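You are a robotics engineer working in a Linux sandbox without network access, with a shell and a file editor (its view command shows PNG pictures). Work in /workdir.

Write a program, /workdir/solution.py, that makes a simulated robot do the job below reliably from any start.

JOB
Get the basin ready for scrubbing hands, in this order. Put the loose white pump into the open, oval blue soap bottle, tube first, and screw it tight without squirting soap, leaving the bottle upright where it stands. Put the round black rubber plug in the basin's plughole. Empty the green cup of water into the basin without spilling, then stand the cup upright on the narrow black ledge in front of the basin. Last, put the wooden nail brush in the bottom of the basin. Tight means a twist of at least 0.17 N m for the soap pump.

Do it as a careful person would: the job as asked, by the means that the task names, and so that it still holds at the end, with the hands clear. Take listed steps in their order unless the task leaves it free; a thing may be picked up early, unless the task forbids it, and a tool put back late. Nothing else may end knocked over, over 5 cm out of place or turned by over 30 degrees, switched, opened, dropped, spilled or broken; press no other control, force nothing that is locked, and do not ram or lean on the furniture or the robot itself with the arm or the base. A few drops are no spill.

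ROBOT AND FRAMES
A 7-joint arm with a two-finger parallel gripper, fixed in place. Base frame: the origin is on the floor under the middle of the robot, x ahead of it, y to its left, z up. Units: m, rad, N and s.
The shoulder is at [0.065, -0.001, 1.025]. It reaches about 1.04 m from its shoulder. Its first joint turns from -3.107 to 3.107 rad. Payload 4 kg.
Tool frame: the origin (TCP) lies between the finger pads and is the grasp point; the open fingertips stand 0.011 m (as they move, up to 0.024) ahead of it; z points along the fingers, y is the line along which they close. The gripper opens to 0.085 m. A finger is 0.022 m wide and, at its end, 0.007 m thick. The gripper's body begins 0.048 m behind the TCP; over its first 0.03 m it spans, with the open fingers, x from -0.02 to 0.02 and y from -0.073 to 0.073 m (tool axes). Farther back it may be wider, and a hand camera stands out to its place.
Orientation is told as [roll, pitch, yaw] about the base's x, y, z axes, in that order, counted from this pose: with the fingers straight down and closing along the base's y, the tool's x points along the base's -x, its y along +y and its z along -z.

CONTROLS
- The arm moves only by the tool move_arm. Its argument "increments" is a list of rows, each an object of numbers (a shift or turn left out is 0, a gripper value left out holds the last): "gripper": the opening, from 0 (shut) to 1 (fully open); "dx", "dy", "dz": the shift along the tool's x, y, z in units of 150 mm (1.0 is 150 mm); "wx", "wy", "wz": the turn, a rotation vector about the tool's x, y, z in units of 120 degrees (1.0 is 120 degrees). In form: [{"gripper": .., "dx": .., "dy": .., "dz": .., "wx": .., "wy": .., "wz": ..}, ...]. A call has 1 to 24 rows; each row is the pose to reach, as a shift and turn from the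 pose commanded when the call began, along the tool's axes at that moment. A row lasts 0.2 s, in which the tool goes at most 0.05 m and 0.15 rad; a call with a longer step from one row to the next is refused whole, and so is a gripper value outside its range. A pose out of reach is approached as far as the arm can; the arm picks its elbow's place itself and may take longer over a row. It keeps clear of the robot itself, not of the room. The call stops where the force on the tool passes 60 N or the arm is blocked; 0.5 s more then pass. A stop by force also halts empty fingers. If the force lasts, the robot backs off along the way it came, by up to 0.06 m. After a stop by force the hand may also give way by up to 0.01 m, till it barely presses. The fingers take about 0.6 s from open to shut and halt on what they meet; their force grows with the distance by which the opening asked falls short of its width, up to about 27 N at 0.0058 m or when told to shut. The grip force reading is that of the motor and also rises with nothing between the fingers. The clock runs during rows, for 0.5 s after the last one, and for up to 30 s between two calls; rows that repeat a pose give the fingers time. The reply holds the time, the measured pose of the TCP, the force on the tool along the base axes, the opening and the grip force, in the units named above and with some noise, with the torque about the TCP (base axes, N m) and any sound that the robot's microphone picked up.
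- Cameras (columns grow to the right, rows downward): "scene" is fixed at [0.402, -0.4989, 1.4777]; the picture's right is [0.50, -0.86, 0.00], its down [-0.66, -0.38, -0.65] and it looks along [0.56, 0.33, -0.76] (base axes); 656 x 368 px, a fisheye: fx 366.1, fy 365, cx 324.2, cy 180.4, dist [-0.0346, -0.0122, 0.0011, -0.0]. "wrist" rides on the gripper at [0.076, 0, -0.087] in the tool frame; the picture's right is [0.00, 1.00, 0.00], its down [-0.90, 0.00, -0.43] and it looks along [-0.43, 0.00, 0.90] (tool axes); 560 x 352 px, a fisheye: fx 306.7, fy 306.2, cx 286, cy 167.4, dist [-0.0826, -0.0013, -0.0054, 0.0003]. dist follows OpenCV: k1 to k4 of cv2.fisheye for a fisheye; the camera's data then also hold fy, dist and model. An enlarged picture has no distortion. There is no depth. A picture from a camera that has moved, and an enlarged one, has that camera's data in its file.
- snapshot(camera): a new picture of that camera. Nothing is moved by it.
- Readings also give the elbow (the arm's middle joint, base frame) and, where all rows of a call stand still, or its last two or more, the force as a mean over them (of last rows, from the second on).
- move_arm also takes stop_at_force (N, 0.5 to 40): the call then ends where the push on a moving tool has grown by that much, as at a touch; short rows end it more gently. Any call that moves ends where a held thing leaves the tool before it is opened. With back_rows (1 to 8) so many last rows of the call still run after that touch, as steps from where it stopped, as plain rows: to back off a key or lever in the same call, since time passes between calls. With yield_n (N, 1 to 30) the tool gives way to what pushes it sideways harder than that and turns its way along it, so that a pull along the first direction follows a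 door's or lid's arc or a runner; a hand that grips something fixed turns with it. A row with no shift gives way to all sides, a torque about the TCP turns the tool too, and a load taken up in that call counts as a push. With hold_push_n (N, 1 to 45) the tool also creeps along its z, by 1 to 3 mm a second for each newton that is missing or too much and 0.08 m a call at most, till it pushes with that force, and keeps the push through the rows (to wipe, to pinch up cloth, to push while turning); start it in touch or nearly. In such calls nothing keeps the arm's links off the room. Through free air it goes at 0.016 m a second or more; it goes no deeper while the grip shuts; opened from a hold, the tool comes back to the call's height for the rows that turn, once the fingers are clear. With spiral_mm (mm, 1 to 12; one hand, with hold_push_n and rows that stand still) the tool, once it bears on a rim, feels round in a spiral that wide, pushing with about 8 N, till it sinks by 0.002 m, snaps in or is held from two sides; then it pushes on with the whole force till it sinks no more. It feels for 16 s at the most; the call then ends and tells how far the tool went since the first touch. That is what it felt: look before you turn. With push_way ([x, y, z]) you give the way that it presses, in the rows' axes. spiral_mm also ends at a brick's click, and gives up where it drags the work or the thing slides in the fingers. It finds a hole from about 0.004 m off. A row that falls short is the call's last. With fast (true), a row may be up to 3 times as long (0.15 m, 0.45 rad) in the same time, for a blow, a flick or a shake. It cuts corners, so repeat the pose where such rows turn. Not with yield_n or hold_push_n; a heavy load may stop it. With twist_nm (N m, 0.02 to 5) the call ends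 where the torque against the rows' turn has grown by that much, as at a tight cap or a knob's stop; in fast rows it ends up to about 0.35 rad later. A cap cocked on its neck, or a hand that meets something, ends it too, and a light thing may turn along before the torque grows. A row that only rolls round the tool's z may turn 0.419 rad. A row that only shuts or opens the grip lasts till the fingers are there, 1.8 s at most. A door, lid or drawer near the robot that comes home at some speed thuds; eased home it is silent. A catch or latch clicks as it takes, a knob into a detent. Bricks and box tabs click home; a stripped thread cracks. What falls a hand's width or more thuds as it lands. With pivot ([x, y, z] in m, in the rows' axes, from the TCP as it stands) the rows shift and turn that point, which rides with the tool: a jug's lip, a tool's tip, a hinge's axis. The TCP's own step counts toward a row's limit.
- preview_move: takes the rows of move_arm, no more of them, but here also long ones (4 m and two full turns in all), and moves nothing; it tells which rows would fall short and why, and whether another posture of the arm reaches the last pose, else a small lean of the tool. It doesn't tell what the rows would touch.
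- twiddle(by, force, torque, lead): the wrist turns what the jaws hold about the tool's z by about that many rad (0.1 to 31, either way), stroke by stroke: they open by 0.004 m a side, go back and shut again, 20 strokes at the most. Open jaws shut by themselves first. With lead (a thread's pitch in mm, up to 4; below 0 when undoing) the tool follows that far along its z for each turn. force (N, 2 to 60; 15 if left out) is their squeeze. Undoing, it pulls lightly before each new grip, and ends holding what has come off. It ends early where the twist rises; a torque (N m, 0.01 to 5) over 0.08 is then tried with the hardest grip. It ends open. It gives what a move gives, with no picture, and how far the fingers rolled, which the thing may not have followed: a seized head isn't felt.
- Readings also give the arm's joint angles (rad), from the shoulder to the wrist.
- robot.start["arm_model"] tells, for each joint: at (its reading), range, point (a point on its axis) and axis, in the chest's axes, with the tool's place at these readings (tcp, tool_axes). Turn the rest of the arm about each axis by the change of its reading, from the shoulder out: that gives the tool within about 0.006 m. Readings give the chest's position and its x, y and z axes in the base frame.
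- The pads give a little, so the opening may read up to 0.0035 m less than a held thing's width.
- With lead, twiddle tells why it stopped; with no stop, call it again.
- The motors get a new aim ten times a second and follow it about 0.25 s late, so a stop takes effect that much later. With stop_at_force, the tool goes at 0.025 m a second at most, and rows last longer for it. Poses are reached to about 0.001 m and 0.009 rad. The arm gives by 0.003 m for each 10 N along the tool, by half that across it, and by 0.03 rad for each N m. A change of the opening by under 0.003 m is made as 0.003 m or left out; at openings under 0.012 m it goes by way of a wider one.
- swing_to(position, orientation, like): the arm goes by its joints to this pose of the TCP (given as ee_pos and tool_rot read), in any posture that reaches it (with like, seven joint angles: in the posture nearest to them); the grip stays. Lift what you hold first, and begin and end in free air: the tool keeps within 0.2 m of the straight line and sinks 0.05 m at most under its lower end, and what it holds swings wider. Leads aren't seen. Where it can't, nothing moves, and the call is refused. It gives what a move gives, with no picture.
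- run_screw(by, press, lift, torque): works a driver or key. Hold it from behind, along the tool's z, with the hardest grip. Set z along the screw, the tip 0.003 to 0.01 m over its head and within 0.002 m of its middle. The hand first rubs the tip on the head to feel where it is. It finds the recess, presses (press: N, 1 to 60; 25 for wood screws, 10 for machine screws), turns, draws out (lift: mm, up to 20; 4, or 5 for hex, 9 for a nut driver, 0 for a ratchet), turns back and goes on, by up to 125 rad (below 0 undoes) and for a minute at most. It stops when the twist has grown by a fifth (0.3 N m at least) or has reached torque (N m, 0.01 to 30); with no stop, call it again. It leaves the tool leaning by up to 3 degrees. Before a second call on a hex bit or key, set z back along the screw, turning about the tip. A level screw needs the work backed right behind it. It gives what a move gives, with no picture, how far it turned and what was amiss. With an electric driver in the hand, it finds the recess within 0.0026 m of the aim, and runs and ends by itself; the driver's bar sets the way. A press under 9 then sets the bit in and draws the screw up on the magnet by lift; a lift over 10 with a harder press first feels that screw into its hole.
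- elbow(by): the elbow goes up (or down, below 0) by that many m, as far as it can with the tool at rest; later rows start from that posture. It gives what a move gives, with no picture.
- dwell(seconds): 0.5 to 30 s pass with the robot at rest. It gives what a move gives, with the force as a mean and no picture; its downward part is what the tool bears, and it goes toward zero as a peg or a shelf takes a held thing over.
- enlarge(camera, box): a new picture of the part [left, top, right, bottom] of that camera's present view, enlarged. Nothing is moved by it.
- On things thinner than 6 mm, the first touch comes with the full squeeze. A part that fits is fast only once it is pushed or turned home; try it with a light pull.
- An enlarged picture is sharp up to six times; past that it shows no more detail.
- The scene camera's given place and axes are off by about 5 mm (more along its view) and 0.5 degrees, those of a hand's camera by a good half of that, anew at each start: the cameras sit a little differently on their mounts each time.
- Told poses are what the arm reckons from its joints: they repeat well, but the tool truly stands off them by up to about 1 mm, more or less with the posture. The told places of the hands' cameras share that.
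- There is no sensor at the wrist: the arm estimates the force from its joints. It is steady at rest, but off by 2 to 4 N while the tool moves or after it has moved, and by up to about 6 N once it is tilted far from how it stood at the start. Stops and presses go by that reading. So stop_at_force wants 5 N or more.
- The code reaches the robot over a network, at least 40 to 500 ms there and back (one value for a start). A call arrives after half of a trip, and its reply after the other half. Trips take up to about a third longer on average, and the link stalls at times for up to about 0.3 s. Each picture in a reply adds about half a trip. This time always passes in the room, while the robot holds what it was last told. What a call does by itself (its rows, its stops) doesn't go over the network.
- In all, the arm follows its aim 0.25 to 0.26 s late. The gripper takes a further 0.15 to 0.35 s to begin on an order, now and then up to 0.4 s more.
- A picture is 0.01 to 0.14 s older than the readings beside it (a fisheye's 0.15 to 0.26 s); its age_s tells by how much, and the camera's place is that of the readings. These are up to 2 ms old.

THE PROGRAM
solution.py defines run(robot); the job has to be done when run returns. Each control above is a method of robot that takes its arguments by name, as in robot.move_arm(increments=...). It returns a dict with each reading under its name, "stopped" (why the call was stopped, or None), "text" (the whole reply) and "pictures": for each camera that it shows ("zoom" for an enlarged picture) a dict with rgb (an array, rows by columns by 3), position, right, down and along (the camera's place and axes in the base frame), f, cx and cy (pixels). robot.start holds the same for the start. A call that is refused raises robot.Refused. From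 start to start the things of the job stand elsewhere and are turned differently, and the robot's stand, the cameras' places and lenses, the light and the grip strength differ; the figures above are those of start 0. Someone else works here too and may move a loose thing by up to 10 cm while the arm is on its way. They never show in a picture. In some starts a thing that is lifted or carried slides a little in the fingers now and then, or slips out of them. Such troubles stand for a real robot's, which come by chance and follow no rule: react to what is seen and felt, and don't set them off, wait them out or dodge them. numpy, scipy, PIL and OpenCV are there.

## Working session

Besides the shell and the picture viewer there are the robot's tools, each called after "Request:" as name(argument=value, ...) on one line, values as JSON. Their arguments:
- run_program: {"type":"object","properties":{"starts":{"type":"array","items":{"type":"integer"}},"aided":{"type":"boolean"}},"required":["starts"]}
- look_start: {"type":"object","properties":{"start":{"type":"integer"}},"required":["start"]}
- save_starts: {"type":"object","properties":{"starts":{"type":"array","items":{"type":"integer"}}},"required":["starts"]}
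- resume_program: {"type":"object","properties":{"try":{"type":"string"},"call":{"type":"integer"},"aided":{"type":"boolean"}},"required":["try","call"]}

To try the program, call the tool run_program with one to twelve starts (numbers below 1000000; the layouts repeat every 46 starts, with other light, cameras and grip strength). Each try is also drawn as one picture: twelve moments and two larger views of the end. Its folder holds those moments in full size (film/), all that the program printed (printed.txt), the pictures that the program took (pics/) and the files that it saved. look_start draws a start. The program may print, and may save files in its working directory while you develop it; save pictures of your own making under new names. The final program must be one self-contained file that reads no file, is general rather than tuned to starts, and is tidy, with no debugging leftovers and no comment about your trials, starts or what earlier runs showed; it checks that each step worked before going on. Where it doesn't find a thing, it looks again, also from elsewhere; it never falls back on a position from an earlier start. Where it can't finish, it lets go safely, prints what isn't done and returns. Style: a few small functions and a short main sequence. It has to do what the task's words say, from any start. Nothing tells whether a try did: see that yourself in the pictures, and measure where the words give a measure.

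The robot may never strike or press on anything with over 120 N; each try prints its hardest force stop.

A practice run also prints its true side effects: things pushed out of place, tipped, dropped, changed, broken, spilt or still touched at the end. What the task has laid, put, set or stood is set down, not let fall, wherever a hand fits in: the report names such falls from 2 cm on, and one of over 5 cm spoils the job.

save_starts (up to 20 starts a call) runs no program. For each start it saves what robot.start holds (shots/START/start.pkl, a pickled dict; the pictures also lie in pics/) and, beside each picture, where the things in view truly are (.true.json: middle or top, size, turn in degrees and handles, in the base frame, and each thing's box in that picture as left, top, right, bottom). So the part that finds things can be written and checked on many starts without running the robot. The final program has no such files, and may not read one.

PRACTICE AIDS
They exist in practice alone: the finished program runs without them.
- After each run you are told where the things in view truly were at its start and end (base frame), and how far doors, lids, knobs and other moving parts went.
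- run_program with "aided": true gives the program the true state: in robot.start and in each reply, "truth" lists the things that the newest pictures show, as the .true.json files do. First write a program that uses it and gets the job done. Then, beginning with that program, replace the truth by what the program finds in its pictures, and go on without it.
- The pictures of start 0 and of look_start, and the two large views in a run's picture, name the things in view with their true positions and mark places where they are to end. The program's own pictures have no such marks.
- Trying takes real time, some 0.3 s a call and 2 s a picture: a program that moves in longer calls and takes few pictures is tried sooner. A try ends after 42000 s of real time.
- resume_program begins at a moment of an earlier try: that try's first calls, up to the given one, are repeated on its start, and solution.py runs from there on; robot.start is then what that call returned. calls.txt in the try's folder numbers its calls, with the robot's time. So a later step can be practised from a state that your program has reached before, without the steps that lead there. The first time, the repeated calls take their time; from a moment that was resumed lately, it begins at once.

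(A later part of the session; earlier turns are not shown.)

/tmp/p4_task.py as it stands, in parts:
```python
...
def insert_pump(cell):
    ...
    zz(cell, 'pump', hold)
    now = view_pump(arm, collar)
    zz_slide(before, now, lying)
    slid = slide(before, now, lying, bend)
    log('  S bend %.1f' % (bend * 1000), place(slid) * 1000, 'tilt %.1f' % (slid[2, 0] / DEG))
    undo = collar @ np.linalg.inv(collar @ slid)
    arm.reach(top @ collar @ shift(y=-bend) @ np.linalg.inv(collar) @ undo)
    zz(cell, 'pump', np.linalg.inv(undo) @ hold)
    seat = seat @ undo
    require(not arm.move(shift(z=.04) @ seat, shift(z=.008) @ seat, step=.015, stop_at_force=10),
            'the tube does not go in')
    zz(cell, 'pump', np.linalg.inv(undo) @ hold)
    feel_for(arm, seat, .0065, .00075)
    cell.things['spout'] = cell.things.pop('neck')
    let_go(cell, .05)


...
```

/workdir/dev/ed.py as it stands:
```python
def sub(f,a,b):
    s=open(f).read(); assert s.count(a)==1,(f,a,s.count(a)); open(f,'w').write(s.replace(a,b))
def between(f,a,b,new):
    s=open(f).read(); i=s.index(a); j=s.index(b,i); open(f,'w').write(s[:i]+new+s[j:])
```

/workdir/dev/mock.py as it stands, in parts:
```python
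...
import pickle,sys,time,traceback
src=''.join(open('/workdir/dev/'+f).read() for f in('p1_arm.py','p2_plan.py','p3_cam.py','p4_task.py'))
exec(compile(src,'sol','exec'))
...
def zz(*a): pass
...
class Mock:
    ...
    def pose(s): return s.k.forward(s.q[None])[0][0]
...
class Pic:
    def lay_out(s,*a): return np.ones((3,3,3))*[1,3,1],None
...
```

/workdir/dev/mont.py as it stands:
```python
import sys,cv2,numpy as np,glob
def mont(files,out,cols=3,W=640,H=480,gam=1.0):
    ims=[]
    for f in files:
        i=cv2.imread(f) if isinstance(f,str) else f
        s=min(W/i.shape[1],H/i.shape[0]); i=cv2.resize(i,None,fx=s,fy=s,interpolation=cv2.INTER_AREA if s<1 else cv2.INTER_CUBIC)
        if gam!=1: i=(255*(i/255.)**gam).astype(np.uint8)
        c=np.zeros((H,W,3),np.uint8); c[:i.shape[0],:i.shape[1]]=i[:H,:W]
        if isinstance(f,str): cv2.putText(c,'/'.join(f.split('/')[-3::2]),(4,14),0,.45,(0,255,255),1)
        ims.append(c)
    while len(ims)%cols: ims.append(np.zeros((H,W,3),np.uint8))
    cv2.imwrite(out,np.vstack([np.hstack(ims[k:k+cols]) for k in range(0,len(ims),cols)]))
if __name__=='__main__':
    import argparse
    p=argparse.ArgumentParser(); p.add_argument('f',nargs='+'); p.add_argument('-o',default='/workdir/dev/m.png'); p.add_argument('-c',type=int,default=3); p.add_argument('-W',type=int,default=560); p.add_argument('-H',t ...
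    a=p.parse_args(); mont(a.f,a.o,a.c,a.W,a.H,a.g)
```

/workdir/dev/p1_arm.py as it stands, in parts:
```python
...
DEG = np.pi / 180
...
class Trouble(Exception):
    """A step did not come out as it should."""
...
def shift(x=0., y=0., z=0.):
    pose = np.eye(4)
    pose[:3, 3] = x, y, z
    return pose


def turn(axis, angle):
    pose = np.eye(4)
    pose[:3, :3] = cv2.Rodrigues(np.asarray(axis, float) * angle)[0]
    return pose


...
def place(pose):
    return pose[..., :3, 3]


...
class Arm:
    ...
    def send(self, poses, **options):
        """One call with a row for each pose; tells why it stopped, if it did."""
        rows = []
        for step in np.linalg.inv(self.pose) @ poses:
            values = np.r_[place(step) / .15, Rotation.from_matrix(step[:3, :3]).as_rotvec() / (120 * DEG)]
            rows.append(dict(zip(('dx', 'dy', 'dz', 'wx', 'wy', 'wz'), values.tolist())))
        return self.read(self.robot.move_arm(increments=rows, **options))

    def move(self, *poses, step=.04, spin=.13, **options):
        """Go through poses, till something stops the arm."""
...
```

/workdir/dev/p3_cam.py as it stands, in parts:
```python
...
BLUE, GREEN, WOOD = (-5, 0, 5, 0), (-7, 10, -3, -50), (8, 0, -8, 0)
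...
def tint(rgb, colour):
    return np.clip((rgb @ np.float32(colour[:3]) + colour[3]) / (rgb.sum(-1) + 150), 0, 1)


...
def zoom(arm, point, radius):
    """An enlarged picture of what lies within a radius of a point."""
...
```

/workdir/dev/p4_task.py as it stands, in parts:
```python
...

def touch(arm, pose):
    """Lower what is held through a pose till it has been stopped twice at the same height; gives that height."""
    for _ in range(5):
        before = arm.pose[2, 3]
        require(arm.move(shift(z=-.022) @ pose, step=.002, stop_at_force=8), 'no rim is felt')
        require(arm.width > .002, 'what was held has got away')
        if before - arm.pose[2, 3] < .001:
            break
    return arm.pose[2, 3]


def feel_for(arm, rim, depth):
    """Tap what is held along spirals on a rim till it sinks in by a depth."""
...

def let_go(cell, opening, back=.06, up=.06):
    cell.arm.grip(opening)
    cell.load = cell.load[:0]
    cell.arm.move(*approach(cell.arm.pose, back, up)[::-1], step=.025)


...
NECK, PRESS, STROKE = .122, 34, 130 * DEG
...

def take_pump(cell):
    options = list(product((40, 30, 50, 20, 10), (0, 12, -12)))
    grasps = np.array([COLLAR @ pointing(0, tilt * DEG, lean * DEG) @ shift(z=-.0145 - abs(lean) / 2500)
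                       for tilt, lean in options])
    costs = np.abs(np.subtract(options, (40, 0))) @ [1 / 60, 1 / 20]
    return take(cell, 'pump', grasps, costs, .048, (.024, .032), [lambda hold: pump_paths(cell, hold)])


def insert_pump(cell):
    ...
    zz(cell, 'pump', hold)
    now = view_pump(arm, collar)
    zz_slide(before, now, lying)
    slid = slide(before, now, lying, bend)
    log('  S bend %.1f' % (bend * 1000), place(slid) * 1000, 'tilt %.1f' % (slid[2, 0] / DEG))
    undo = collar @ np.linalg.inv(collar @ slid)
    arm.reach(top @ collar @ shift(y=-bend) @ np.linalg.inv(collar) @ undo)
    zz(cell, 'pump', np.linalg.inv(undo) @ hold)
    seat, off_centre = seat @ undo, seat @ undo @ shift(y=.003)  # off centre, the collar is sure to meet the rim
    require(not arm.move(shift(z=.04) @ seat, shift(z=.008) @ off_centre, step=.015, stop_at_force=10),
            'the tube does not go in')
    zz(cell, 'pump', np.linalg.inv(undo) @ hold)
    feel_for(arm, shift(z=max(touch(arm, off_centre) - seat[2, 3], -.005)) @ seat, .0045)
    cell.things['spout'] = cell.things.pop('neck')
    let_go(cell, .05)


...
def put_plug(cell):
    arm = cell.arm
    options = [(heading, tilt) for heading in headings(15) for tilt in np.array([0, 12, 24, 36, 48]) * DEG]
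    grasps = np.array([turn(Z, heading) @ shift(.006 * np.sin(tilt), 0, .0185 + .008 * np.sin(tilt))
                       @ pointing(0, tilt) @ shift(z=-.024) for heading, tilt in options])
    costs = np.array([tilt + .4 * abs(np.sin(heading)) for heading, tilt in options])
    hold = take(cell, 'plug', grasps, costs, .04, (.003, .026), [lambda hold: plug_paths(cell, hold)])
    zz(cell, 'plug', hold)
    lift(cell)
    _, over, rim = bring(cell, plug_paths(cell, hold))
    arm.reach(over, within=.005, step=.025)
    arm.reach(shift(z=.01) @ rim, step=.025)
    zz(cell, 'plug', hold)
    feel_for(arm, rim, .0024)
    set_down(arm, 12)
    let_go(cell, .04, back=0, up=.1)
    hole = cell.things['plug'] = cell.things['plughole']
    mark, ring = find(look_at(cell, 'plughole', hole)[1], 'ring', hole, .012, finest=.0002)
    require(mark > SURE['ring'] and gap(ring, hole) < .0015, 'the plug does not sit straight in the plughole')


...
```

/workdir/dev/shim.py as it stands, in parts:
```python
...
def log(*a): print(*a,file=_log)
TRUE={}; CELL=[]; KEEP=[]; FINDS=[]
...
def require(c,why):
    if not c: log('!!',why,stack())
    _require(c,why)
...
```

```bash
cd /workdir/dev && cat p3_cam.py; cat x7.py; cat dabs.py; cat l.sh; cat ed.py
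```

```text
# ---------------------------------------------------------------- seeing

def oval(length, width, power=2.):
    round_ = np.exp(1j * np.linspace(0, 2 * np.pi, 96, endpoint=False))
    points = np.c_[round_.real, round_.imag]
    return np.sign(points) * np.abs(points) ** (2 / power) * [length, width]


def turned(*profile):
    """The outline of a thing that is round about x, from pairs of x and radius in mm."""
    side = np.array(profile) / 1000
    return np.vstack([side, side[::-1] * [1, -1]])


def rings(*radii):
    return [oval(radius, radius) for radius in radii]


Part = namedtuple('Part', 'outlines height tint')  # flat outlines, their height over the thing's foot, their colour
WHITE, DARK, ANY = (1.3, 1.3, 1.3, 0), (-1, -1, -1, 300), (0, 0, 0, 0)
BLUE, GREEN, WOOD = (-5, 0, 5, 0), (-7, 10, -3, -50), (8, 0, -8, 0)
COUNTER = np.array([(-.275, -.305), (.265, -.305), (.265, -.557), (.7, -.557), (.7, -.1), (.25, -.1), (.17, -.145),
                    (-.275, -.14)])
BASIN = Part([oval(.236, .174, 4)], RIM - TOP, WHITE)
SHAPES = {  # the turn in degrees after which a thing looks the same, and its parts
    'washstand': (360, BASIN, Part([COUNTER], 0, DARK)),
    'basin': (180, BASIN),
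    'plughole': (0, Part(rings(.0357, .0205), .003, ANY)),
    'bottle': (180, Part([oval(.042, .03)], .037, BLUE)),
    'neck': (0, Part(rings(.0115, .0099), .122, ANY)),
    'pump': (360, Part([turned((-77, 10), (-69, 10), (-69, 6.3), (-59.5, 6.3), (-59.5, 3.8), (-50, 3.8), (-50, 7.5),
                               (-44, 7.5), (-44, 14.2), (-26, 14.2), (-26, 5.7), (-7, 5.7), (-1, 3), (7, 2.8),
                               (7, 2.1), (50, 2.1))], .0145, WHITE)),
    'spout': (360, Part([turned((-9.5, 7), (-8.5, 9.3), (-6.5, 10.3), (7, 10.7), (36.3, 3.7))], .158, WHITE)),
    'tube': (180, Part([turned((-10, 2.1), (10, 2.1))], 0, WHITE)),
    'plug': (0, Part(rings(.0232), .012, ANY)),
    'ring': (180, Part([oval(.0095, .0015, 4)], .034, WHITE)),
    'cup': (0, Part(rings(.037), .1, GREEN)),
    'brush': (180, Part([oval(.047, .018, 7)], .03, WOOD))}


def extent(part):
    return np.linalg.norm(np.vstack(part.outlines), axis=1).max()


def lattice(plane, reach, step):
    """Points on a pose's x-y plane, so many steps to either side along x and y."""
    x, y = np.meshgrid(*(np.arange(-count, count + 1) * step for count in reach))
    return carry(plane, np.stack([x, y, 0 * x], -1))


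def blur(image, sigma):
    return cv2.GaussianBlur(image, (0, 0), sigma)


def edges(image):
    """The direction of edges as the cosine and sine of twice its angle; near 1 in size on a clear edge."""
    down, right = np.gradient(blur(np.atleast_3d(image), .8).reshape(*image.shape[:2], -1), axis=(0, 1))
    field = ((right + 1j * down) ** 2).mean(-1)
    field /= np.sqrt(np.abs(field) * blur(np.abs(field), 2)) + .5
    return [field.real, field.imag]


def stencil(part, yaw, step):
    """A part's edges, and its inside less its surroundings, as filters for a picture with that step."""
    half = int(extent(part) / step) + 6
    body = np.zeros((8 * half + 4,) * 2, np.uint8)
    corners = [(outline @ turn(Z, yaw)[:2, :2].T / step + half) * 4 + 1.5 for outline in part.outlines]
    cv2.fillPoly(body, [np.round(points * 16).astype(np.int32) for points in corners], 255, shift=4)
    body = cv2.resize(body, None, fx=.25, fy=.25, interpolation=cv2.INTER_AREA).astype(np.float32) / 255
    down, right = np.gradient(body)
    border = (right + 1j * down) ** 2
    border /= np.abs(border).sum()
    around = cv2.dilate(body, np.ones((9, 9))) - body
    return border.real, border.imag, body / body.sum() - around / around.sum()


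def project(lens, pose, points):
    """Where a camera at a pose sees points."""
    seen = (points - place(pose)) @ pose[:3, :3]
    off = np.linalg.norm(seen[..., :2], axis=-1, keepdims=True) + 1e-12
    angle = np.minimum(np.arctan2(off, seen[..., 2:]), 1.3)
    fisheye = lens.get('model') == 'fisheye'
    radius = angle * np.polyval([*lens['dist'][::-1], 1], angle ** 2) if fisheye else np.tan(angle)
    return seen[..., :2] / off * radius * [lens['f'], lens.get('fy', lens['f'])] + [lens['cx'], lens['cy']]


class Picture:
    """A picture of the wrist camera, and where it was taken from."""

    def __init__(self, arm, data):
        self.data, self.rgb = data, data['rgb'].astype(np.float32)
        self.pose = arm.base @ frame(data['right'], data['down'], data['along'], data['position']) @ arm.mount
        self.free = np.ones(self.rgb.shape[:2], np.float32)
        balls = hand_balls(arm.width)[:20]
        for share in np.linspace(0, 1, 8):
            for ball in balls[:-4] * share + balls[4:] * (1 - share):
                centre = carry(arm.pose, ball[None, :3])[0]
                radius = data['f'] * (ball[3] + .002) / np.linalg.norm(centre - place(self.pose))
                cv2.circle(self.free, project(data, self.pose, centre).astype(int).tolist(), int(radius), 0, -1)

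    def lay_out(self, plane, reach, step):
        """The picture as it lies on a pose's x-y plane: its colours, and what of it is in view."""
        pixels = project(self.data, self.pose, lattice(plane, reach, step)).astype(np.float32)
        coarser = step * self.data['f'] / gap(plane, self.pose)
        rgb = cv2.remap(blur(self.rgb, coarser / 2.5), pixels, None, cv2.INTER_LINEAR, borderMode=cv2.BORDER_REPLICATE)
        return rgb, cv2.remap(self.free, pixels, None, cv2.INTER_NEAREST)


def tint(rgb, colour):
    return np.clip((rgb @ np.float32(colour[:3]) + colour[3]) / (rgb.sum(-1) + 150), 0, 1)


def match(picture, part, guess, reach, yaws, step):
    """How well a part fits (1 at best), for each yaw and each place within reach of a guess."""
    margin = int(extent(part) / step) + 7
    rgb, free = picture.lay_out(guess @ shift(z=part.height), reach + margin, step)
    layers = [layer * free for layer in (*edges(rgb), tint(rgb, part.tint))]
    marks = [sum(cv2.filter2D(layer, -1, kernel) for layer, kernel in zip(layers, stencil(part, yaw, step)))
             for yaw in yaws]
    return np.array(marks)[:, margin:-margin, margin:-margin] / (1 + any(part.tint))


def find(picture, name, guess, reach, sweep=180, finest=.0004, allowed=None):
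    """Search for a thing round a guess, from coarse to fine; gives how well it fits and its pose."""
    symmetry, *parts = SHAPES[name]
    step, spin = extent(parts[0]) / 24, 6 * DEG
    reach, turns = np.ceil(np.broadcast_to(reach, 2) / step), min(sweep, symmetry // 2) // 6
    while True:
        yaws = np.arange(-turns, turns + 1) * spin
        marks = np.mean([match(picture, part, guess, reach, yaws, step) for part in parts], axis=0)
        points = lattice(guess, reach, step)
        if allowed:
            marks -= ~allowed(points[..., 0], points[..., 1], yaw_of(guess) + yaws[:, None, None])
        best = np.unravel_index(marks.argmax(), marks.shape)
        guess = shift(*points[best[1:]] - place(guess)) @ guess @ turn(Z, yaws[best[0]])
        if step < 1.4 * max(finest, gap(guess @ shift(z=parts[0].height), picture.pose) / picture.data['f']):
            return marks[best], guess
        step, spin, reach, turns = step / 2, spin / 2, np.minimum(2 * reach, 4), min(turns, 3)


# ---------------------------------------------------------------- looking

CAMERA = shift(.076, 0, -.087) @ turn(Z, 90 * DEG) @ turn(X, -25.5 * DEG)
ON_COUNTER = shift(z=TOP)
SURVEYS = [(.17, -.3, 90), (.4, -.33, 150), (-.14, -.24, 100), (.3, -.25, 30)]  # x, y, heading
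SURE = {'bottle': .33, 'pump': .45, 'plug': .37, 'cup': .35, 'brush': .36,  # the least fit that counts as seen
        'plughole': .3, 'neck': .6, 'spout': .45, 'ring': .42}
SURE_FROM_AFAR = {**SURE, 'plug': .88, 'brush': .45}


def snap(arm):
    return Picture(arm, arm.robot.snapshot(camera='wrist')['pictures']['wrist'])


def zoom(arm, point, radius):
    """An enlarged picture of what lies within a radius of a point."""
    lens, camera = arm.robot.start['pictures']['wrist'], arm.pose @ CAMERA
    size = np.array(lens['rgb'].shape[1::-1])
    middle = np.clip(project(lens, camera, point), 20, size - 20)
    half = lens['f'] * np.arctan2(radius, np.linalg.norm(point - place(camera)))
    box = np.r_[np.maximum(middle - half, 0), np.minimum(middle + half, size)]
    return Picture(arm, arm.robot.enlarge(camera='wrist', box=box.astype(int).tolist())['pictures']['zoom'])


def go_over(cell, point, distance, heading=None, radius=0., tilt=0, opening=OPEN):
    """Bring the camera over a point, as straight as the room allows and with the basin out of the way."""
    options = np.array(list(product((0, .06), headings(15), np.array([0, -15, 15, -30, 30]) * DEG)))
    cameras = np.array([shift(*point) @ pointing(way, tilt * DEG + slant) @ shift(z=-distance - more) @ turn(Z, np.pi / 2)
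                        for more, way, slant in options])
    views, shares = cameras @ np.linalg.inv(CAMERA), np.linspace(.1, 1, 12)[:, None]
    sights = point + shares[..., None] * (place(cameras) - point)
    hidden = (basin_distance(sights) < radius * (1 - shares)).any(0)
    turning = cell.effort(views) / 5 if heading is None else np.abs(wrap(options[:, 1] - heading)) / 2
    costs = turning + 2 * hidden + np.abs(options) @ [8, 0, 3]
    cell.travel(cell.choose(views[:, None], costs, width=OPEN, load=hand_balls(0))[0])  # fingers open or shut
    cell.arm.grip(opening)


def look_at(cell, name, guess, heading=None):
    """Look for a thing from above a guess; gives its pose, or None, and the picture."""
    size = extent(SHAPES[name][1])
    point = place(guess) + Z * BULK.get(name, [0])[-1]
    go_over(cell, point, .21, heading, size)
    picture = zoom(cell.arm, point, size + .03)
    mark, pose = find(picture, name, shift(*place(guess)), .03, finest=.0002)
    return (pose if mark > SURE[name] else None), picture


def on_counter(x, y, _):
    return (x > -.27) & (x < .57) & (y > np.where(x > .25, -.56, -.32)) & (y < np.where(x > .2, -.06, -.13))


def in_basin(x, y, _):
    return (np.abs(x) < .17) & (np.abs(y) < .12)


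def survey(cell, names, first=0):
    """Note roughly where things are, looking from one place after another and at last into the basin."""
    for x, y, heading in [*np.roll(SURVEYS, -first, axis=0), (0, -.04, 90)]:
        go_over(cell, np.array([x, y, TOP]), .45, heading * DEG, tilt=-10, opening=0)
        picture = snap(cell.arm)
        middle, allowed = (shift(.15, -.31, TOP), on_counter) if y < -.2 else (shift(z=BASIN_FLOOR), in_basin)
        fits = {name: find(picture, name, middle, (.42, .25), finest=.002, allowed=allowed) for name in names}
        seen = {name: pose for name, (mark, pose) in fits.items() if mark > SURE_FROM_AFAR[name]}
        cell.things.update(seen)
        names = [name for name in names if name not in seen]
        if not names:
            break


def toppled(picture, brush):
    """The brush's pose, bristles towards -y, if it lies on its side and so shows less of its wood; else None."""
    rgb, _ = picture.lay_out(brush @ shift(z=.032), (60, 90), .0005)
    wood, grain = tint(rgb, WOOD).mean(1), np.abs(np.diff(rgb.sum(-1))).mean(1)
    first, last = np.flatnonzero(wood >= (wood.max() + wood.min()) / 2)[[0, -1]]
    flipped = grain[last:last + 20].sum() > grain[first - 20:first].sum()
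    middle = brush @ shift(y=((first + last) / 2 - 90) * .0005)
    return middle @ turn(Z, np.pi * flipped) @ shift(y=-.007) if last - first < 61 else None


def orient(picture, name, pose):
    """Turn a thing's pose by a telling detail: the plug's ring, the bristles of a toppled brush."""
    if name == 'plug':
        return find(picture, 'ring', pose, 0)[1]
    on_side = toppled(picture, pose) if name == 'brush' else None
    return pose if on_side is None else on_side


def locate(cell, name, detail=None):
    """Note exactly where a thing is, by itself or by a detail, searching if need be; gives the picture of it."""
    for first in range(3):
        for _ in range(2 if name in cell.things else 0):
            guess = cell.things[name]
            pose, picture = look_at(cell, detail or name, guess)
            if pose is None:
                break
            cell.things[name] = orient(picture, name, pose)
            if gap(pose, guess) < .012:
                return picture
        survey(cell, [name], first)
    raise Trouble(f'the {detail or name} is nowhere to be seen')


def before_robot(x, y, yaw):
    """Whether a basin at that place in the base frame would have the robot in front of it."""
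    return np.hypot(x + .65 * np.sin(yaw), y - .65 * np.cos(yaw)) < .35


def find_washstand(cell):
    """Set the frame roughly, and find the plughole."""
    arm = cell.arm
    for camera in ('wrist', 'scene', 'wrist', 'wrist'):
        arm.set_frame(arm.base)
        picture = Picture(arm, arm.robot.snapshot(camera=camera)['pictures'][camera])
        mark, pose = find(picture, 'washstand', ON_COUNTER, 1, finest=.004, allowed=before_robot)
        if mark > .15:
            arm.set_frame(shift(z=-TOP) @ pose)
            hole, _ = look_at(cell, 'plughole', shift(z=BASIN_FLOOR - .004))
            if hole is not None:
                return hole
        elif camera == 'scene':
            arm.move(shift(*(place(arm.pose) - arm.pivots[1]) * [-.2, -.2, 0]) @ arm.pose @ turn(Z, 60 * DEG), stop_at_force=12)
    raise Trouble('the basin is nowhere to be seen')


def calibrate(cell, hole):
    """Correct the camera's place by the plughole's size and by how it seems to move as the hand goes round it."""
    terms, seen = [], []
    for heading in (0, 90, 180):
        pose, picture = look_at(cell, 'plughole', hole, heading * DEG)
        require(pose is not None, 'the plughole is not seen clearly')
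        fits = [find(picture, 'plughole', shift(z=rise) @ pose, .003, finest=.0002) for rise in np.linspace(-.011, .011, 23)]
        seen.extend(place(max(fits, key=lambda fit: fit[0])[1]) - place(hole))
        terms.extend(np.c_[X, Y, -picture.pose[:3, :3]])
    x, y, *error = np.linalg.lstsq(terms, seen, rcond=None)[0]
    cell.arm.mount = cell.arm.mount @ shift(*error)
    return shift(x, y) @ hole


def get_bearings(cell):
    hole = calibrate(cell, find_washstand(cell))
    go_over(cell, np.array([0, -.05, RIM]), .36, 90 * DEG, tilt=10)
    mark, basin = find(snap(cell.arm), 'basin', ON_COUNTER, .06, sweep=12, finest=.001)
    require(mark > .35, 'the basin is not seen clearly')
    origin = shift(z=-TOP) @ basin
    cell.arm.set_frame(origin)
    cell.things['plughole'] = np.linalg.inv(origin) @ hole
STEPS=STEPS[:2]
import sys,re,glob
who=sys.argv[1]
for d in sorted(sum((glob.glob('/workdir/runs/'+p) for p in sys.argv[2:]),[])):
    try: L=open(d+'/log.txt').read().split('\n')
    except FileNotFoundError: continue
    out=[]; zs=[]; z0=None; H=''
    for l in L+['m end']:
        if l.startswith('  H '+who[-4:]): H=re.sub(r'\s+',' ',l.split('world')[1].split('exp')[0])
        if l.startswith('!!') and who[:8] in l and 'refused' not in l: out.append(l[:40])
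        if re.match('m (touch<)?(feel_for<)?'+who[:8],l) and ('touch' in l[:9] or 'feel' in l[:9]):
            z=float(re.search(r'\[([^\]]*)\]',l).group(1).split()[2])*1000
            if 'touch' in l[:9]: z0=z0 or z; zs.append('%.1f'%(z-z0))
            elif zs and zs[-1]!='/': zs.append('/')
        elif l.startswith('m ') and zs: out.append(H+' '.join(zs)); zs=[]; z0=None
    if out: print(d[14:],' | '.join(out))
#!/bin/bash
# usage: l.sh width grep-pattern [dirs]
cd /workdir; w=${1:-200}; p=${2:-.}; shift; shift; ds="$@"; [ -z "$ds" ] && { n=$(ls -d runs/* | tail -1 | cut -c6-8); ds=$(ls -d runs/${n}_*); }
for d in $ds; do echo "## $d"; grep -E "$p" $d/log.txt | sed 's/array(//g; s/; the commanded pose now.*//; s/\[ */[/g; s/  */ /g; s/\([[ -]\)0\./\1./g; s/ @None//; s/ tilt None//; s/ [.0-9]*s$//' | cut -c1-$w; done; date
def sub(f,a,b):
    s=open(f).read(); assert s.count(a)==1,(f,a,s.count(a)); open(f,'w').write(s.replace(a,b))
def between(f,a,b,new):
    s=open(f).read(); i=s.index(a); j=s.index(b,i); open(f,'w').write(s[:i]+new+s[j:])
```

```bash
cd /workdir/dev && cat x6.py; cat lib.py; cat mkx6.py; ls /workdir/runs | tail -60 | tr '\n' ' '; python3 dabs.py insert_pump '05*'
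```

```text
def exp(cell):
    arm=cell.arm; hold=np.array(ST['hold']); seat=shift(.0011,.0007,-.008)@arm.pose; C=place(seat@hold@COLLAR)
    for yaw in range(-24,40,4):
      rim=shift(*C)@turn(Z,yaw*DEG)@shift(*-C)@seat; arm.reach(shift(z=.005)@rim,step=.005,spin=.05); s=''
      for i,j in ((0,0),(1,0),(0,1),(-1,0),(0,-1)):
            p=shift(i*.0009,j*.0009)@rim
            arm.send([shift(z=.005)@p]*2)
            st=arm.move(shift(z=-.0048)@p,step=.0015,stop_at_force=6); z=arm.pose[2,3]-rim[2,3]; s+=' %.1f%s'%(z*1000,'s' if st else '#')
            arm.send([at_least(arm.pose,z=rim[2,3]+.005)])
      zz(cell,'pump',hold)
      log('T',yaw,s,place(true_pose(cell,'bottle')[0]),TRUE['pump']['tilt'],(TRUE['pump']['yaw']-TRUE['bottle']['yaw'])%360)
STEPS=[(exp,[],'exp')]
def attempt(cell,step,loose): step(cell); return False
import json,glob,re,pickle,sys,cv2,numpy as np,types
src=''.join(open(f'/workdir/dev/{p}.py').read() for p in('p1_arm','p2_plan','p3_cam','p4_task'))
exec(compile(src,'sol','exec'))
from mont import mont
np.set_printoptions(precision=4,suppress=True,linewidth=200)
def loadpic(f):
    d=json.load(open(f[:-4]+'.json')); d['rgb']=cv2.imread(f)[:,:,::-1].copy(); return d
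def mkpic(d,base,mount,width=.085):
    cam=base@frame(d['right'],d['down'],d['along'],d['position'])
    arm=types.SimpleNamespace(base=base,mount=mount,width=width,pose=cam@np.linalg.inv(CAMERA))
    return Picture(arm,d)
def show(rgb): return np.ascontiguousarray(np.clip(rgb,0,255).astype(np.uint8)[:,:,::-1])
def finds(pat):
    for f in sorted(glob.glob(f'/workdir/runs/{pat}/finds.pkl')):
        for r in pickle.load(open(f,'rb')):
            r['run']=f.split('/')[-2]; yield r
def pic(r):
    p=Picture.__new__(Picture); p.data=dict(r['data'],rgb=cv2.imdecode(r['data']['rgb'],1)); p.rgb=p.data['rgb'].astype(np.float32); p.pose=r['pose']; p.free=cv2.imdecode(r['free'],0).astype(np.float32); return p
import pickle,sys,numpy as np
d=sys.argv[1]
K=[r for r in pickle.load(open(f'/workdir/runs/{d}/keep.pkl','rb')) if r['name']=='pump']; k=K[3]
s=pickle.load(open('/workdir/shots/%d/start.pkl'%(int(d.split('start')[1])%46),'rb'))
st=dict(base=k['base'].tolist(),mount=k['mount'].tolist(),things={n:p.tolist() for n,p in k['things'].items()},model=s['arm_model'],hold=k['hold'].tolist())
open('xr.py','w').write(f'''
ST={st!r}
_spy=Spy.__init__
def spy(s,r):
    _spy(s,r); s.start=dict(r.start,arm_model=ST['model'])
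Spy.__init__=spy
def init(self,robot):
    _init(self,robot); CELL[:]=[self]; self.arm.set_frame(np.linalg.inv(ST['base'])); self.arm.mount=np.array(ST['mount']); self.things.update({{n:np.array(p) for n,p in ST['things'].items()}})
Cell.__init__=init
'''+open(sys.argv[2]).read())
L=open(f'/workdir/runs/{d}/calls.txt').read().split('\n'); import re
t=[l for l in open(f'/workdir/runs/{d}/log.txt') if l.startswith('m insert_pump')][0].split()[2]
print([l for l in L if f' {t} s' in l])
031_start203 032_start201 032_start203 032_start205 032_start206 032_start207 032_start208 032_start209 032_start210 032_start211 032_start212 033_start212 034_start200 034_start201 034_start205 034_start212 034_start213 034_start214 034_start215 034_start216 034_start217 034_start218 035_start200 036_start200 037_start200 037_start201 037_start212 037_start213 037_start217 037_start218 038_start200 039_start200 040_start200 041_start200 042_start200 043_start200 044_start200 045_start217 045_start218 045_start219 045_start220 045_start221 045_start222 046_start220 047_start220 048_start220 049_start220 050_start221 051_start221 052_start205 052_start216 052_start217 052_start219 052_start221 052_start223 052_start224 052_start225 053_start220 054_start220 055_start220 052_start205  [-0.8 -0.5 -0.3] tilt 0 0.0 0.1 / -9.1 -9.1
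052_start216  [-0. -0.4 -1.8] tilt 0 0.0 -0.1 / -8.8 -8.8
052_start217 !! the pump has slid too far in the fing |  [-0.5 0.9 -3.4] tilt 1 0.0 0.1 / -3.0 -2.9 / -2.9 / -2.8 / -3.0 -3.0 / -3.0 / -2.7 / -2.8 / -3.1 -3.0 / -3.0 / -3.1 / -3.0 / -3.1 / |  [-0.6 -1.5 -3.9] tilt 0 0.0 / -6.0 -6.0
052_start219  [-0.4 -0.3 0.3] tilt 0 0.0 0.1 / -9.6 -9.7
052_start221  [ 2.3 -0.1 2.8] tilt 4 0.0 0.0 / -1.0 -1.0 / -1.4 / -1.4 / -1.2 / -1.2 / -9.5 -9.0
052_start223  [0.3 1.5 3.1] tilt 1 0.0 -0.4 / -16.9 -16.9
052_start224  [-0.4 0.4 -1.3] tilt 1 0.0 -0.1 / -0.2 -0.3 / -9.3 -9.3
052_start225  [-0.7 0.9 -1.9] tilt 0 0.0 0.1 / 0.1 0.2 / 0.1 / 0.2 / 0.0 / 0.5 / 0.1 / 0.1 / 0.1 / -8.9 -8.9
```

```bash
cd /workdir/dev && cat > e1.py <<'EOF'
from ed import *
f='p4_task.py'
between(f,'def touch(arm, pose):','def let_go','''def feel_for(arm, rim, sunk):
    """Lower what is held onto a rim, and tap it along inward spirals till a test says that it has sunk in."""
    shares = np.sqrt(np.linspace(1, 0, 48))
    for count in range(12):
        middle = turn(Z, 2.4 * count)[:2, 0] * .0003 * count ** .5
        require(arm.move(shift(*middle, -.022) @ rim, step=.002, stop_at_force=8), 'no rim is felt')
        require(arm.width > .002, 'what was held has got away')
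        if sunk():
            return
        level = arm.pose[2, 3] - rim[2, 3]
        taps = [shift(*middle + turn(Z, count + 23 * share)[:2, 0] * .003 * share, level + dip) @ rim
                for share, dip in zip(shares, [-.0012, .0002] * 24)]
        arm.send(taps[:24])
        arm.send(taps[24:])
    raise Trouble('the opening is not found')


''')
between(f,'    seat, off_centre = seat @ undo','    cell.things[\'spout\'] = cell.things.pop','''    seat = seat @ undo
    require(not arm.move(shift(z=.04) @ seat, shift(z=.008) @ seat, step=.015, stop_at_force=10), 'the tube does not go in')
    zz(cell, 'pump', np.linalg.inv(undo) @ hold)
    feel_for(arm, seat, lambda: neck_covered(cell))
''')
sub(f,'def take_pump(cell):','''def neck_covered(cell):
    """Whether the white collar, and not the blue neck, shows a little below the bottle's rim."""
    middle = place(cell.things['neck']) + Z * (NECK - .0045)
    picture = zoom(cell.arm, middle, .03)
    x, y, _ = place(picture.pose) - middle
    front = shift(*middle) @ turn(Z, np.arctan2(y, x)) @ shift(.0142) @ turn(Y, 90 * DEG)
    zz_neck(picture, front)
    return tint(picture.lay_out(front, (2, 8), .0005)[0], BLUE).mean() < .3


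def take_pump(cell):''')
sub(f,"    feel_for(arm, rim, .0024)","    feel_for(arm, rim, lambda: rim[2, 3] - arm.pose[2, 3] > .0024)")
sub('shim.py','LAST={}','''def zz_neck(picture,front):
    KEEP.append(dict(name='neck',data=picture.data,pose=picture.pose,front=front,true=dict(TRUE)))
    t=tint(picture.lay_out(front,(30,8),.0005)[0],BLUE).mean(0)
    log('  N',(t[::4]*10).astype(int),'%.2f'%t[28:33].mean(),'true z',TRUE.get('pump',{}).get('centre'),TRUE.get('pump',{}).get('tilt'))
LAST={}''')
EOF
python3 e1.py && ./b.sh x7.py && grep -n "touch\|feel_for" mock.py
```

```text
67:def feel_for(arm,rim,depth): arm.move(shift(z=-depth*2)@rim)
68:touch=lambda arm,pose: pose[2,3]
```

Request:
run_program(starts=[217,221,225,219,223,205,216,224], aided=true)

```text
start 217: the program ran to its end; ended at 194 s after 106 calls; force stops 0; side effects: none; picture: runs/056_start217/film.png
truly, at the start (base frame, m): blue soap bottle middle [0.218, 0.37, 0.805], turned -51.0 degrees; rubber basin plug middle [0.385, 0.207, 0.763], turned -138.0 degrees; plughole top [0.384, 0.55, 0.772], turned -45.0 degrees; plastic cup middle [0.436, 0.05, 0.794], turned 91.0 degrees; white basin middle [0.386, 0.556, 0.808], turned -45.0 degrees; basin ledge top [0.213, 0.383, 0.744], turned -45.0 degrees; nail brush middle [0.085, 0.495, 0.761], turned -176.0 degrees; basin top [0.386, 0.556, 0.78], turned -45.0 degrees; soap pump middle [0.264, 0.356, 0.758], turned 26.0 degrees; soap pump head middle [0.293, 0.278, 0.755], slid to -0.0 (shut 0.0, open 0.011); tap knob middle [0.461, 0.626, 1.034], turned to 0.0 degrees (shut 0.0, open 90.0)
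truly, at the end (base frame, m): blue soap bottle middle [0.218, 0.371, 0.805], turned -51.0 degrees; rubber basin plug middle [0.385, 0.207, 0.763], turned -138.0 degrees; plughole top [0.384, 0.55, 0.772], turned -45.0 degrees; plastic cup middle [0.436, 0.05, 0.794], turned 91.0 degrees; white basin middle [0.386, 0.556, 0.808], turned -45.0 degrees; basin ledge top [0.213, 0.383, 0.744], turned -45.0 degrees; nail brush middle [0.085, 0.495, 0.761], turned -176.0 degrees; basin top [0.386, 0.556, 0.78], turned -45.0 degrees; soap pump head middle [0.224, 0.378, 0.899], slid to -0.0 (shut 0.0, open 0.011); soap pump middle [0.218, 0.371, 0.817], turned 140.0 degrees; tap knob middle [0.461, 0.626, 1.034], turned to 0.0 degrees (shut 0.0, open 90.0)
truly, parts that move: soap pump head slides from 0 (shut) to 11 (open) mm: -0 at the start, -0 to -0 on the way, -0 at the end; tap knob turns from 0 (shut) to 90 (open) degrees: 0 at the start, 0 to 0 on the way, 0 at the end
insert_pump: the pump has slid too far in the fingers

start 221: the program ran to its end; ended at 183 s after 76 calls; force stops 0; side effects: none; picture: runs/056_start221/film.png
truly, at the start (base frame, m): blue soap bottle middle [0.218, 0.37, 0.805], turned -51.0 degrees; rubber basin plug middle [0.361, 0.197, 0.763], turned 99.0 degrees; plughole top [0.384, 0.549, 0.772], turned -45.0 degrees; plastic cup middle [0.569, 0.118, 0.794], turned 6.0 degrees; white basin middle [0.386, 0.556, 0.808], turned -45.0 degrees; nail brush middle [0.054, 0.525, 0.761], turned 77.0 degrees; basin top [0.386, 0.556, 0.78], turned -45.0 degrees
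truly, at the end (base frame, m): blue soap bottle middle [0.22, 0.372, 0.805], turned -51.0 degrees; rubber basin plug middle [0.361, 0.197, 0.763], turned 99.0 degrees; plughole top [0.384, 0.549, 0.772], turned -45.0 degrees; plastic cup middle [0.569, 0.118, 0.794], turned 6.0 degrees; white basin middle [0.386, 0.556, 0.808], turned -45.0 degrees; nail brush middle [0.054, 0.525, 0.761], turned 77.0 degrees; basin top [0.386, 0.556, 0.78], turned -45.0 degrees; soap pump head middle [0.225, 0.379, 0.899], slid to -0.0 (shut 0.0, open 0.011); soap pump middle [0.22, 0.372, 0.817], turned 141.0 degrees; tap knob middle [0.462, 0.626, 1.034], turned to 0.0 degrees (shut 0.0, open 90.0)
truly, parts that move: soap pump head slides from 0 (shut) to 11 (open) mm: -0 at the start, -0 to -0 on the way, -0 at the end; tap knob turns from 0 (shut) to 90 (open) degrees: 0 at the start, 0 to 0 on the way, 0 at the end

start 225: the program ran to its end; ended at 172 s after 79 calls; force stops 0; side effects: none; picture: runs/056_start225/film.png
truly, at the start (base frame, m): blue soap bottle middle [0.254, 0.405, 0.805], turned -51.0 degrees; rubber basin plug middle [0.431, 0.29, 0.763], turned -73.0 degrees; plughole top [0.419, 0.585, 0.772], turned -45.0 degrees; plastic cup middle [0.534, -0.057, 0.794], turned -149.0 degrees; white basin middle [0.421, 0.591, 0.808], turned -45.0 degrees; basin ledge top [0.249, 0.419, 0.744], turned -45.0 degrees; nail brush middle [0.144, 0.58, 0.761], turned -70.0 degrees; basin top [0.421, 0.591, 0.78], turned -45.0 degrees; soap pump head middle [0.328, 0.314, 0.755], slid to -0.0 (shut 0.0, open 0.011); soap pump middle [0.299, 0.391, 0.758], turned 26.0 degrees; tap knob middle [0.497, 0.661, 1.034], turned to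 0.0 degrees (shut 0.0, open 90.0)
truly, at the end (base frame, m): blue soap bottle middle [0.258, 0.407, 0.805], turned -46.0 degrees; rubber basin plug middle [0.431, 0.29, 0.763], turned -73.0 degrees; plughole top [0.419, 0.585, 0.772], turned -45.0 degrees; plastic cup middle [0.534, -0.057, 0.794], turned -149.0 degrees; white basin middle [0.421, 0.591, 0.808], turned -45.0 degrees; basin ledge top [0.249, 0.419, 0.744], turned -45.0 degrees; nail brush middle [0.144, 0.58, 0.761], turned -70.0 degrees; basin top [0.421, 0.591, 0.78], turned -45.0 degrees; soap pump head middle [0.261, 0.415, 0.899], slid to -0.0 (shut 0.0, open 0.011); soap pump middle [0.258, 0.407, 0.817], turned 159.0 degrees; tap knob middle [0.497, 0.661, 1.034], turned to 0.0 degrees (shut 0.0, open 90.0)
truly, parts that move: soap pump head slides from 0 (shut) to 11 (open) mm: -0 at the start, -0 to -0 on the way, -0 at the end; tap knob turns from 0 (shut) to 90 (open) degrees: 0 at the start, 0 to 0 on the way, 0 at the end

start 219: the program ran to its end; ended at 129 s after 64 calls; force stops 0; side effects: none; picture: runs/056_start219/film.png
truly, at the start (base frame, m): blue soap bottle middle [0.324, 0.335, 0.805], turned -51.0 degrees; rubber basin plug middle [0.475, 0.246, 0.763], turned 140.0 degrees; plughole top [0.49, 0.514, 0.772], turned -45.0 degrees; plastic cup middle [0.684, -0.012, 0.794], turned 78.0 degrees; white basin middle [0.492, 0.521, 0.808], turned -45.0 degrees; basin ledge top [0.319, 0.348, 0.744], turned -45.0 degrees; nail brush middle [0.236, 0.485, 0.761], turned -156.0 degrees; basin top [0.492, 0.521, 0.78], turned -45.0 degrees; soap pump head middle [0.399, 0.243, 0.755], slid to -0.0 (shut 0.0, open 0.011); soap pump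 middle [0.37, 0.321, 0.758], turned 26.0 degrees
truly, at the end (base frame, m): blue soap bottle middle [0.325, 0.335, 0.805], turned -51.0 degrees; rubber basin plug middle [0.475, 0.246, 0.763], turned 140.0 degrees; plughole top [0.49, 0.514, 0.772], turned -45.0 degrees; plastic cup middle [0.684, -0.012, 0.794], turned 78.0 degrees; white basin middle [0.492, 0.521, 0.808], turned -45.0 degrees; nail brush middle [0.236, 0.485, 0.761], turned -156.0 degrees; basin top [0.492, 0.521, 0.78], turned -45.0 degrees; soap pump head middle [0.332, 0.339, 0.899], slid to -0.0 (shut 0.0, open 0.011); soap pump middle [0.325, 0.335, 0.817], turned 121.0 degrees; tap knob middle [0.568, 0.591, 1.034], turned to 0.0 degrees (shut 0.0, open 90.0)
truly, parts that move: soap pump head slides from 0 (shut) to 11 (open) mm: -0 at the start, -0 to -0 on the way, -0 at the end; tap knob turns from 0 (shut) to 90 (open) degrees: 0 at the start, 0 to 0 on the way, 0 at the end

start 223: the program ran to its end; ended at 198 s after 82 calls; force stops 0; side effects: none; picture: runs/056_start223/film.png
truly, at the start (base frame, m): blue soap bottle middle [0.36, 0.37, 0.805], turned -51.0 degrees; rubber basin plug middle [0.517, 0.266, 0.763], turned 40.0 degrees; plughole top [0.525, 0.55, 0.772], turned -45.0 degrees; plastic cup middle [0.496, -0.025, 0.794], turned 46.0 degrees; white basin middle [0.527, 0.556, 0.808], turned -45.0 degrees; basin ledge top [0.355, 0.383, 0.744], turned -45.0 degrees; nail brush middle [0.227, 0.542, 0.761], turned -79.0 degrees; basin top [0.527, 0.556, 0.78], turned -45.0 degrees
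truly, at the end (base frame, m): blue soap bottle middle [0.356, 0.372, 0.805], turned -51.0 degrees; rubber basin plug middle [0.517, 0.266, 0.763], turned 40.0 degrees; plughole top [0.525, 0.55, 0.772], turned -45.0 degrees; plastic cup middle [0.496, -0.025, 0.794], turned 46.0 degrees; white basin middle [0.527, 0.556, 0.808], turned -45.0 degrees; basin ledge top [0.355, 0.383, 0.744], turned -45.0 degrees; nail brush middle [0.227, 0.542, 0.761], turned -79.0 degrees; basin top [0.527, 0.556, 0.78], turned -45.0 degrees; soap pump head middle [0.358, 0.364, 0.899], slid to -0.0 (shut 0.0, open 0.011); soap pump middle [0.356, 0.372, 0.817], turned 10.0 degrees; tap knob middle [0.603, 0.626, 1.034], turned to 0.0 degrees (shut 0.0, open 90.0)
truly, parts that move: tap knob turns from 0 (shut) to 90 (open) degrees: 0 at the start, 0 to 0 on the way, 0 at the end; soap pump head slides from 0 (shut) to 11 (open) mm: -0 at the start, -0 to -0 on the way, -0 at the end

start 205: the program ran to its end; ended at 112 s after 58 calls; force stops 0; side effects: none; picture: runs/056_start205/film.png
truly, at the start (base frame, m): blue soap bottle middle [0.289, 0.37, 0.805], turned -51.0 degrees; rubber basin plug middle [0.41, 0.232, 0.763], turned -138.0 degrees; plughole top [0.454, 0.55, 0.772], turned -45.0 degrees; plastic cup middle [0.486, 0.004, 0.794], turned 104.0 degrees; white basin middle [0.457, 0.556, 0.808], turned -45.0 degrees; basin ledge top [0.284, 0.383, 0.744], turned -45.0 degrees; nail brush middle [0.177, 0.529, 0.761], turned -73.0 degrees; basin top [0.457, 0.556, 0.78], turned -45.0 degrees; soap pump middle [0.335, 0.356, 0.758], turned 26.0 degrees; soap pump head middle [0.364, 0.278, 0.755], slid to -0.0 (shut 0.0,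 open 0.011)
truly, at the end (base frame, m): blue soap bottle middle [0.288, 0.37, 0.805], turned -53.0 degrees; rubber basin plug middle [0.41, 0.232, 0.763], turned -138.0 degrees; plughole top [0.454, 0.55, 0.772], turned -45.0 degrees; plastic cup middle [0.486, 0.004, 0.794], turned 104.0 degrees; white basin middle [0.457, 0.556, 0.808], turned -45.0 degrees; basin ledge top [0.284, 0.383, 0.744], turned -45.0 degrees; nail brush middle [0.177, 0.529, 0.761], turned -73.0 degrees; basin top [0.457, 0.556, 0.78], turned -45.0 degrees; soap pump head middle [0.291, 0.378, 0.899], slid to -0.0 (shut 0.0, open 0.011); soap pump middle [0.288, 0.37, 0.817], turned 160.0 degrees; tap knob middle [0.532, 0.626, 1.034], turned to 0.0 degrees (shut 0.0, open 90.0)
truly, parts that move: soap pump head slides from 0 (shut) to 11 (open) mm: -0 at the start, -0 to -0 on the way, -0 at the end; tap knob turns from 0 (shut) to 90 (open) degrees: 0 at the start, 0 to 0 on the way, 0 at the end

start 216: the program ran to its end; ended at 126 s after 66 calls; force stops 0; side effects: none; picture: runs/056_start216/film.png
truly, at the start (base frame, m): blue soap bottle middle [0.324, 0.335, 0.805], turned -51.0 degrees; rubber basin plug middle [0.503, 0.175, 0.763], turned 122.0 degrees; plughole top [0.49, 0.514, 0.772], turned -45.0 degrees; plastic cup middle [0.581, 0.032, 0.794], turned 172.0 degrees; white basin middle [0.492, 0.521, 0.808], turned -45.0 degrees; nail brush middle [0.186, 0.451, 0.761], turned -36.0 degrees; basin top [0.492, 0.521, 0.78], turned -45.0 degrees
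truly, at the end (base frame, m): blue soap bottle middle [0.324, 0.332, 0.805], turned -52.0 degrees; rubber basin plug middle [0.503, 0.175, 0.763], turned 122.0 degrees; plughole top [0.49, 0.514, 0.772], turned -45.0 degrees; plastic cup middle [0.581, 0.032, 0.794], turned 172.0 degrees; white basin middle [0.492, 0.521, 0.808], turned -45.0 degrees; nail brush middle [0.186, 0.451, 0.761], turned -36.0 degrees; basin top [0.492, 0.521, 0.78], turned -45.0 degrees; soap pump head middle [0.327, 0.34, 0.899], slid to -0.0 (shut 0.0, open 0.011); soap pump middle [0.324, 0.332, 0.817], turned 160.0 degrees; tap knob middle [0.568, 0.591, 1.034], turned to 0.0 degrees (shut 0.0, open 90.0)
truly, parts that move: tap knob turns from 0 (shut) to 90 (open) degrees: 0 at the start, 0 to 0 on the way, 0 at the end; soap pump head slides from 0 (shut) to 11 (open) mm: -0 at the start, -0 to -0 on the way, -0 at the end

start 224: the program ran to its end; ended at 116 s after 59 calls; force stops 0; side effects: none; picture: runs/056_start224/film.png
truly, at the start (base frame, m): blue soap bottle middle [0.289, 0.37, 0.805], turned -51.0 degrees; rubber basin plug middle [0.481, 0.234, 0.763], turned -17.0 degrees; plughole top [0.454, 0.55, 0.772], turned -45.0 degrees; plastic cup middle [0.422, 0.091, 0.794], turned -55.0 degrees; white basin middle [0.457, 0.556, 0.808], turned -45.0 degrees; nail brush middle [0.202, 0.521, 0.761], turned -61.0 degrees; basin top [0.457, 0.556, 0.78], turned -45.0 degrees; soap pump head middle [0.364, 0.278, 0.755], slid to -0.0 (shut 0.0, open 0.011); tap knob middle [0.532, 0.626, 1.034], turned to 0.0 degrees (shut 0.0, open 90.0); soap pump middle [0.335, 0.356, 0.758], turned 26.0 degrees
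truly, at the end (base frame, m): blue soap bottle middle [0.289, 0.371, 0.805], turned -50.0 degrees; rubber basin plug middle [0.481, 0.234, 0.763], turned -17.0 degrees; plughole top [0.454, 0.55, 0.772], turned -45.0 degrees; plastic cup middle [0.422, 0.091, 0.794], turned -55.0 degrees; white basin middle [0.457, 0.556, 0.808], turned -45.0 degrees; nail brush middle [0.202, 0.521, 0.761], turned -61.0 degrees; basin top [0.457, 0.556, 0.78], turned -45.0 degrees; soap pump head middle [0.291, 0.379, 0.899], slid to -0.0 (shut 0.0, open 0.011); soap pump middle [0.289, 0.371, 0.817], turned 160.0 degrees; tap knob middle [0.532, 0.626, 1.034], turned to 0.0 degrees (shut 0.0, open 90.0)
truly, parts that move: soap pump head slides from 0 (shut) to 11 (open) mm: -0 at the start, -0 to -0 on the way, -0 at the end; tap knob turns from 0 (shut) to 90 (open) degrees: 0 at the start, 0 to 0 on the way, 0 at the end
```

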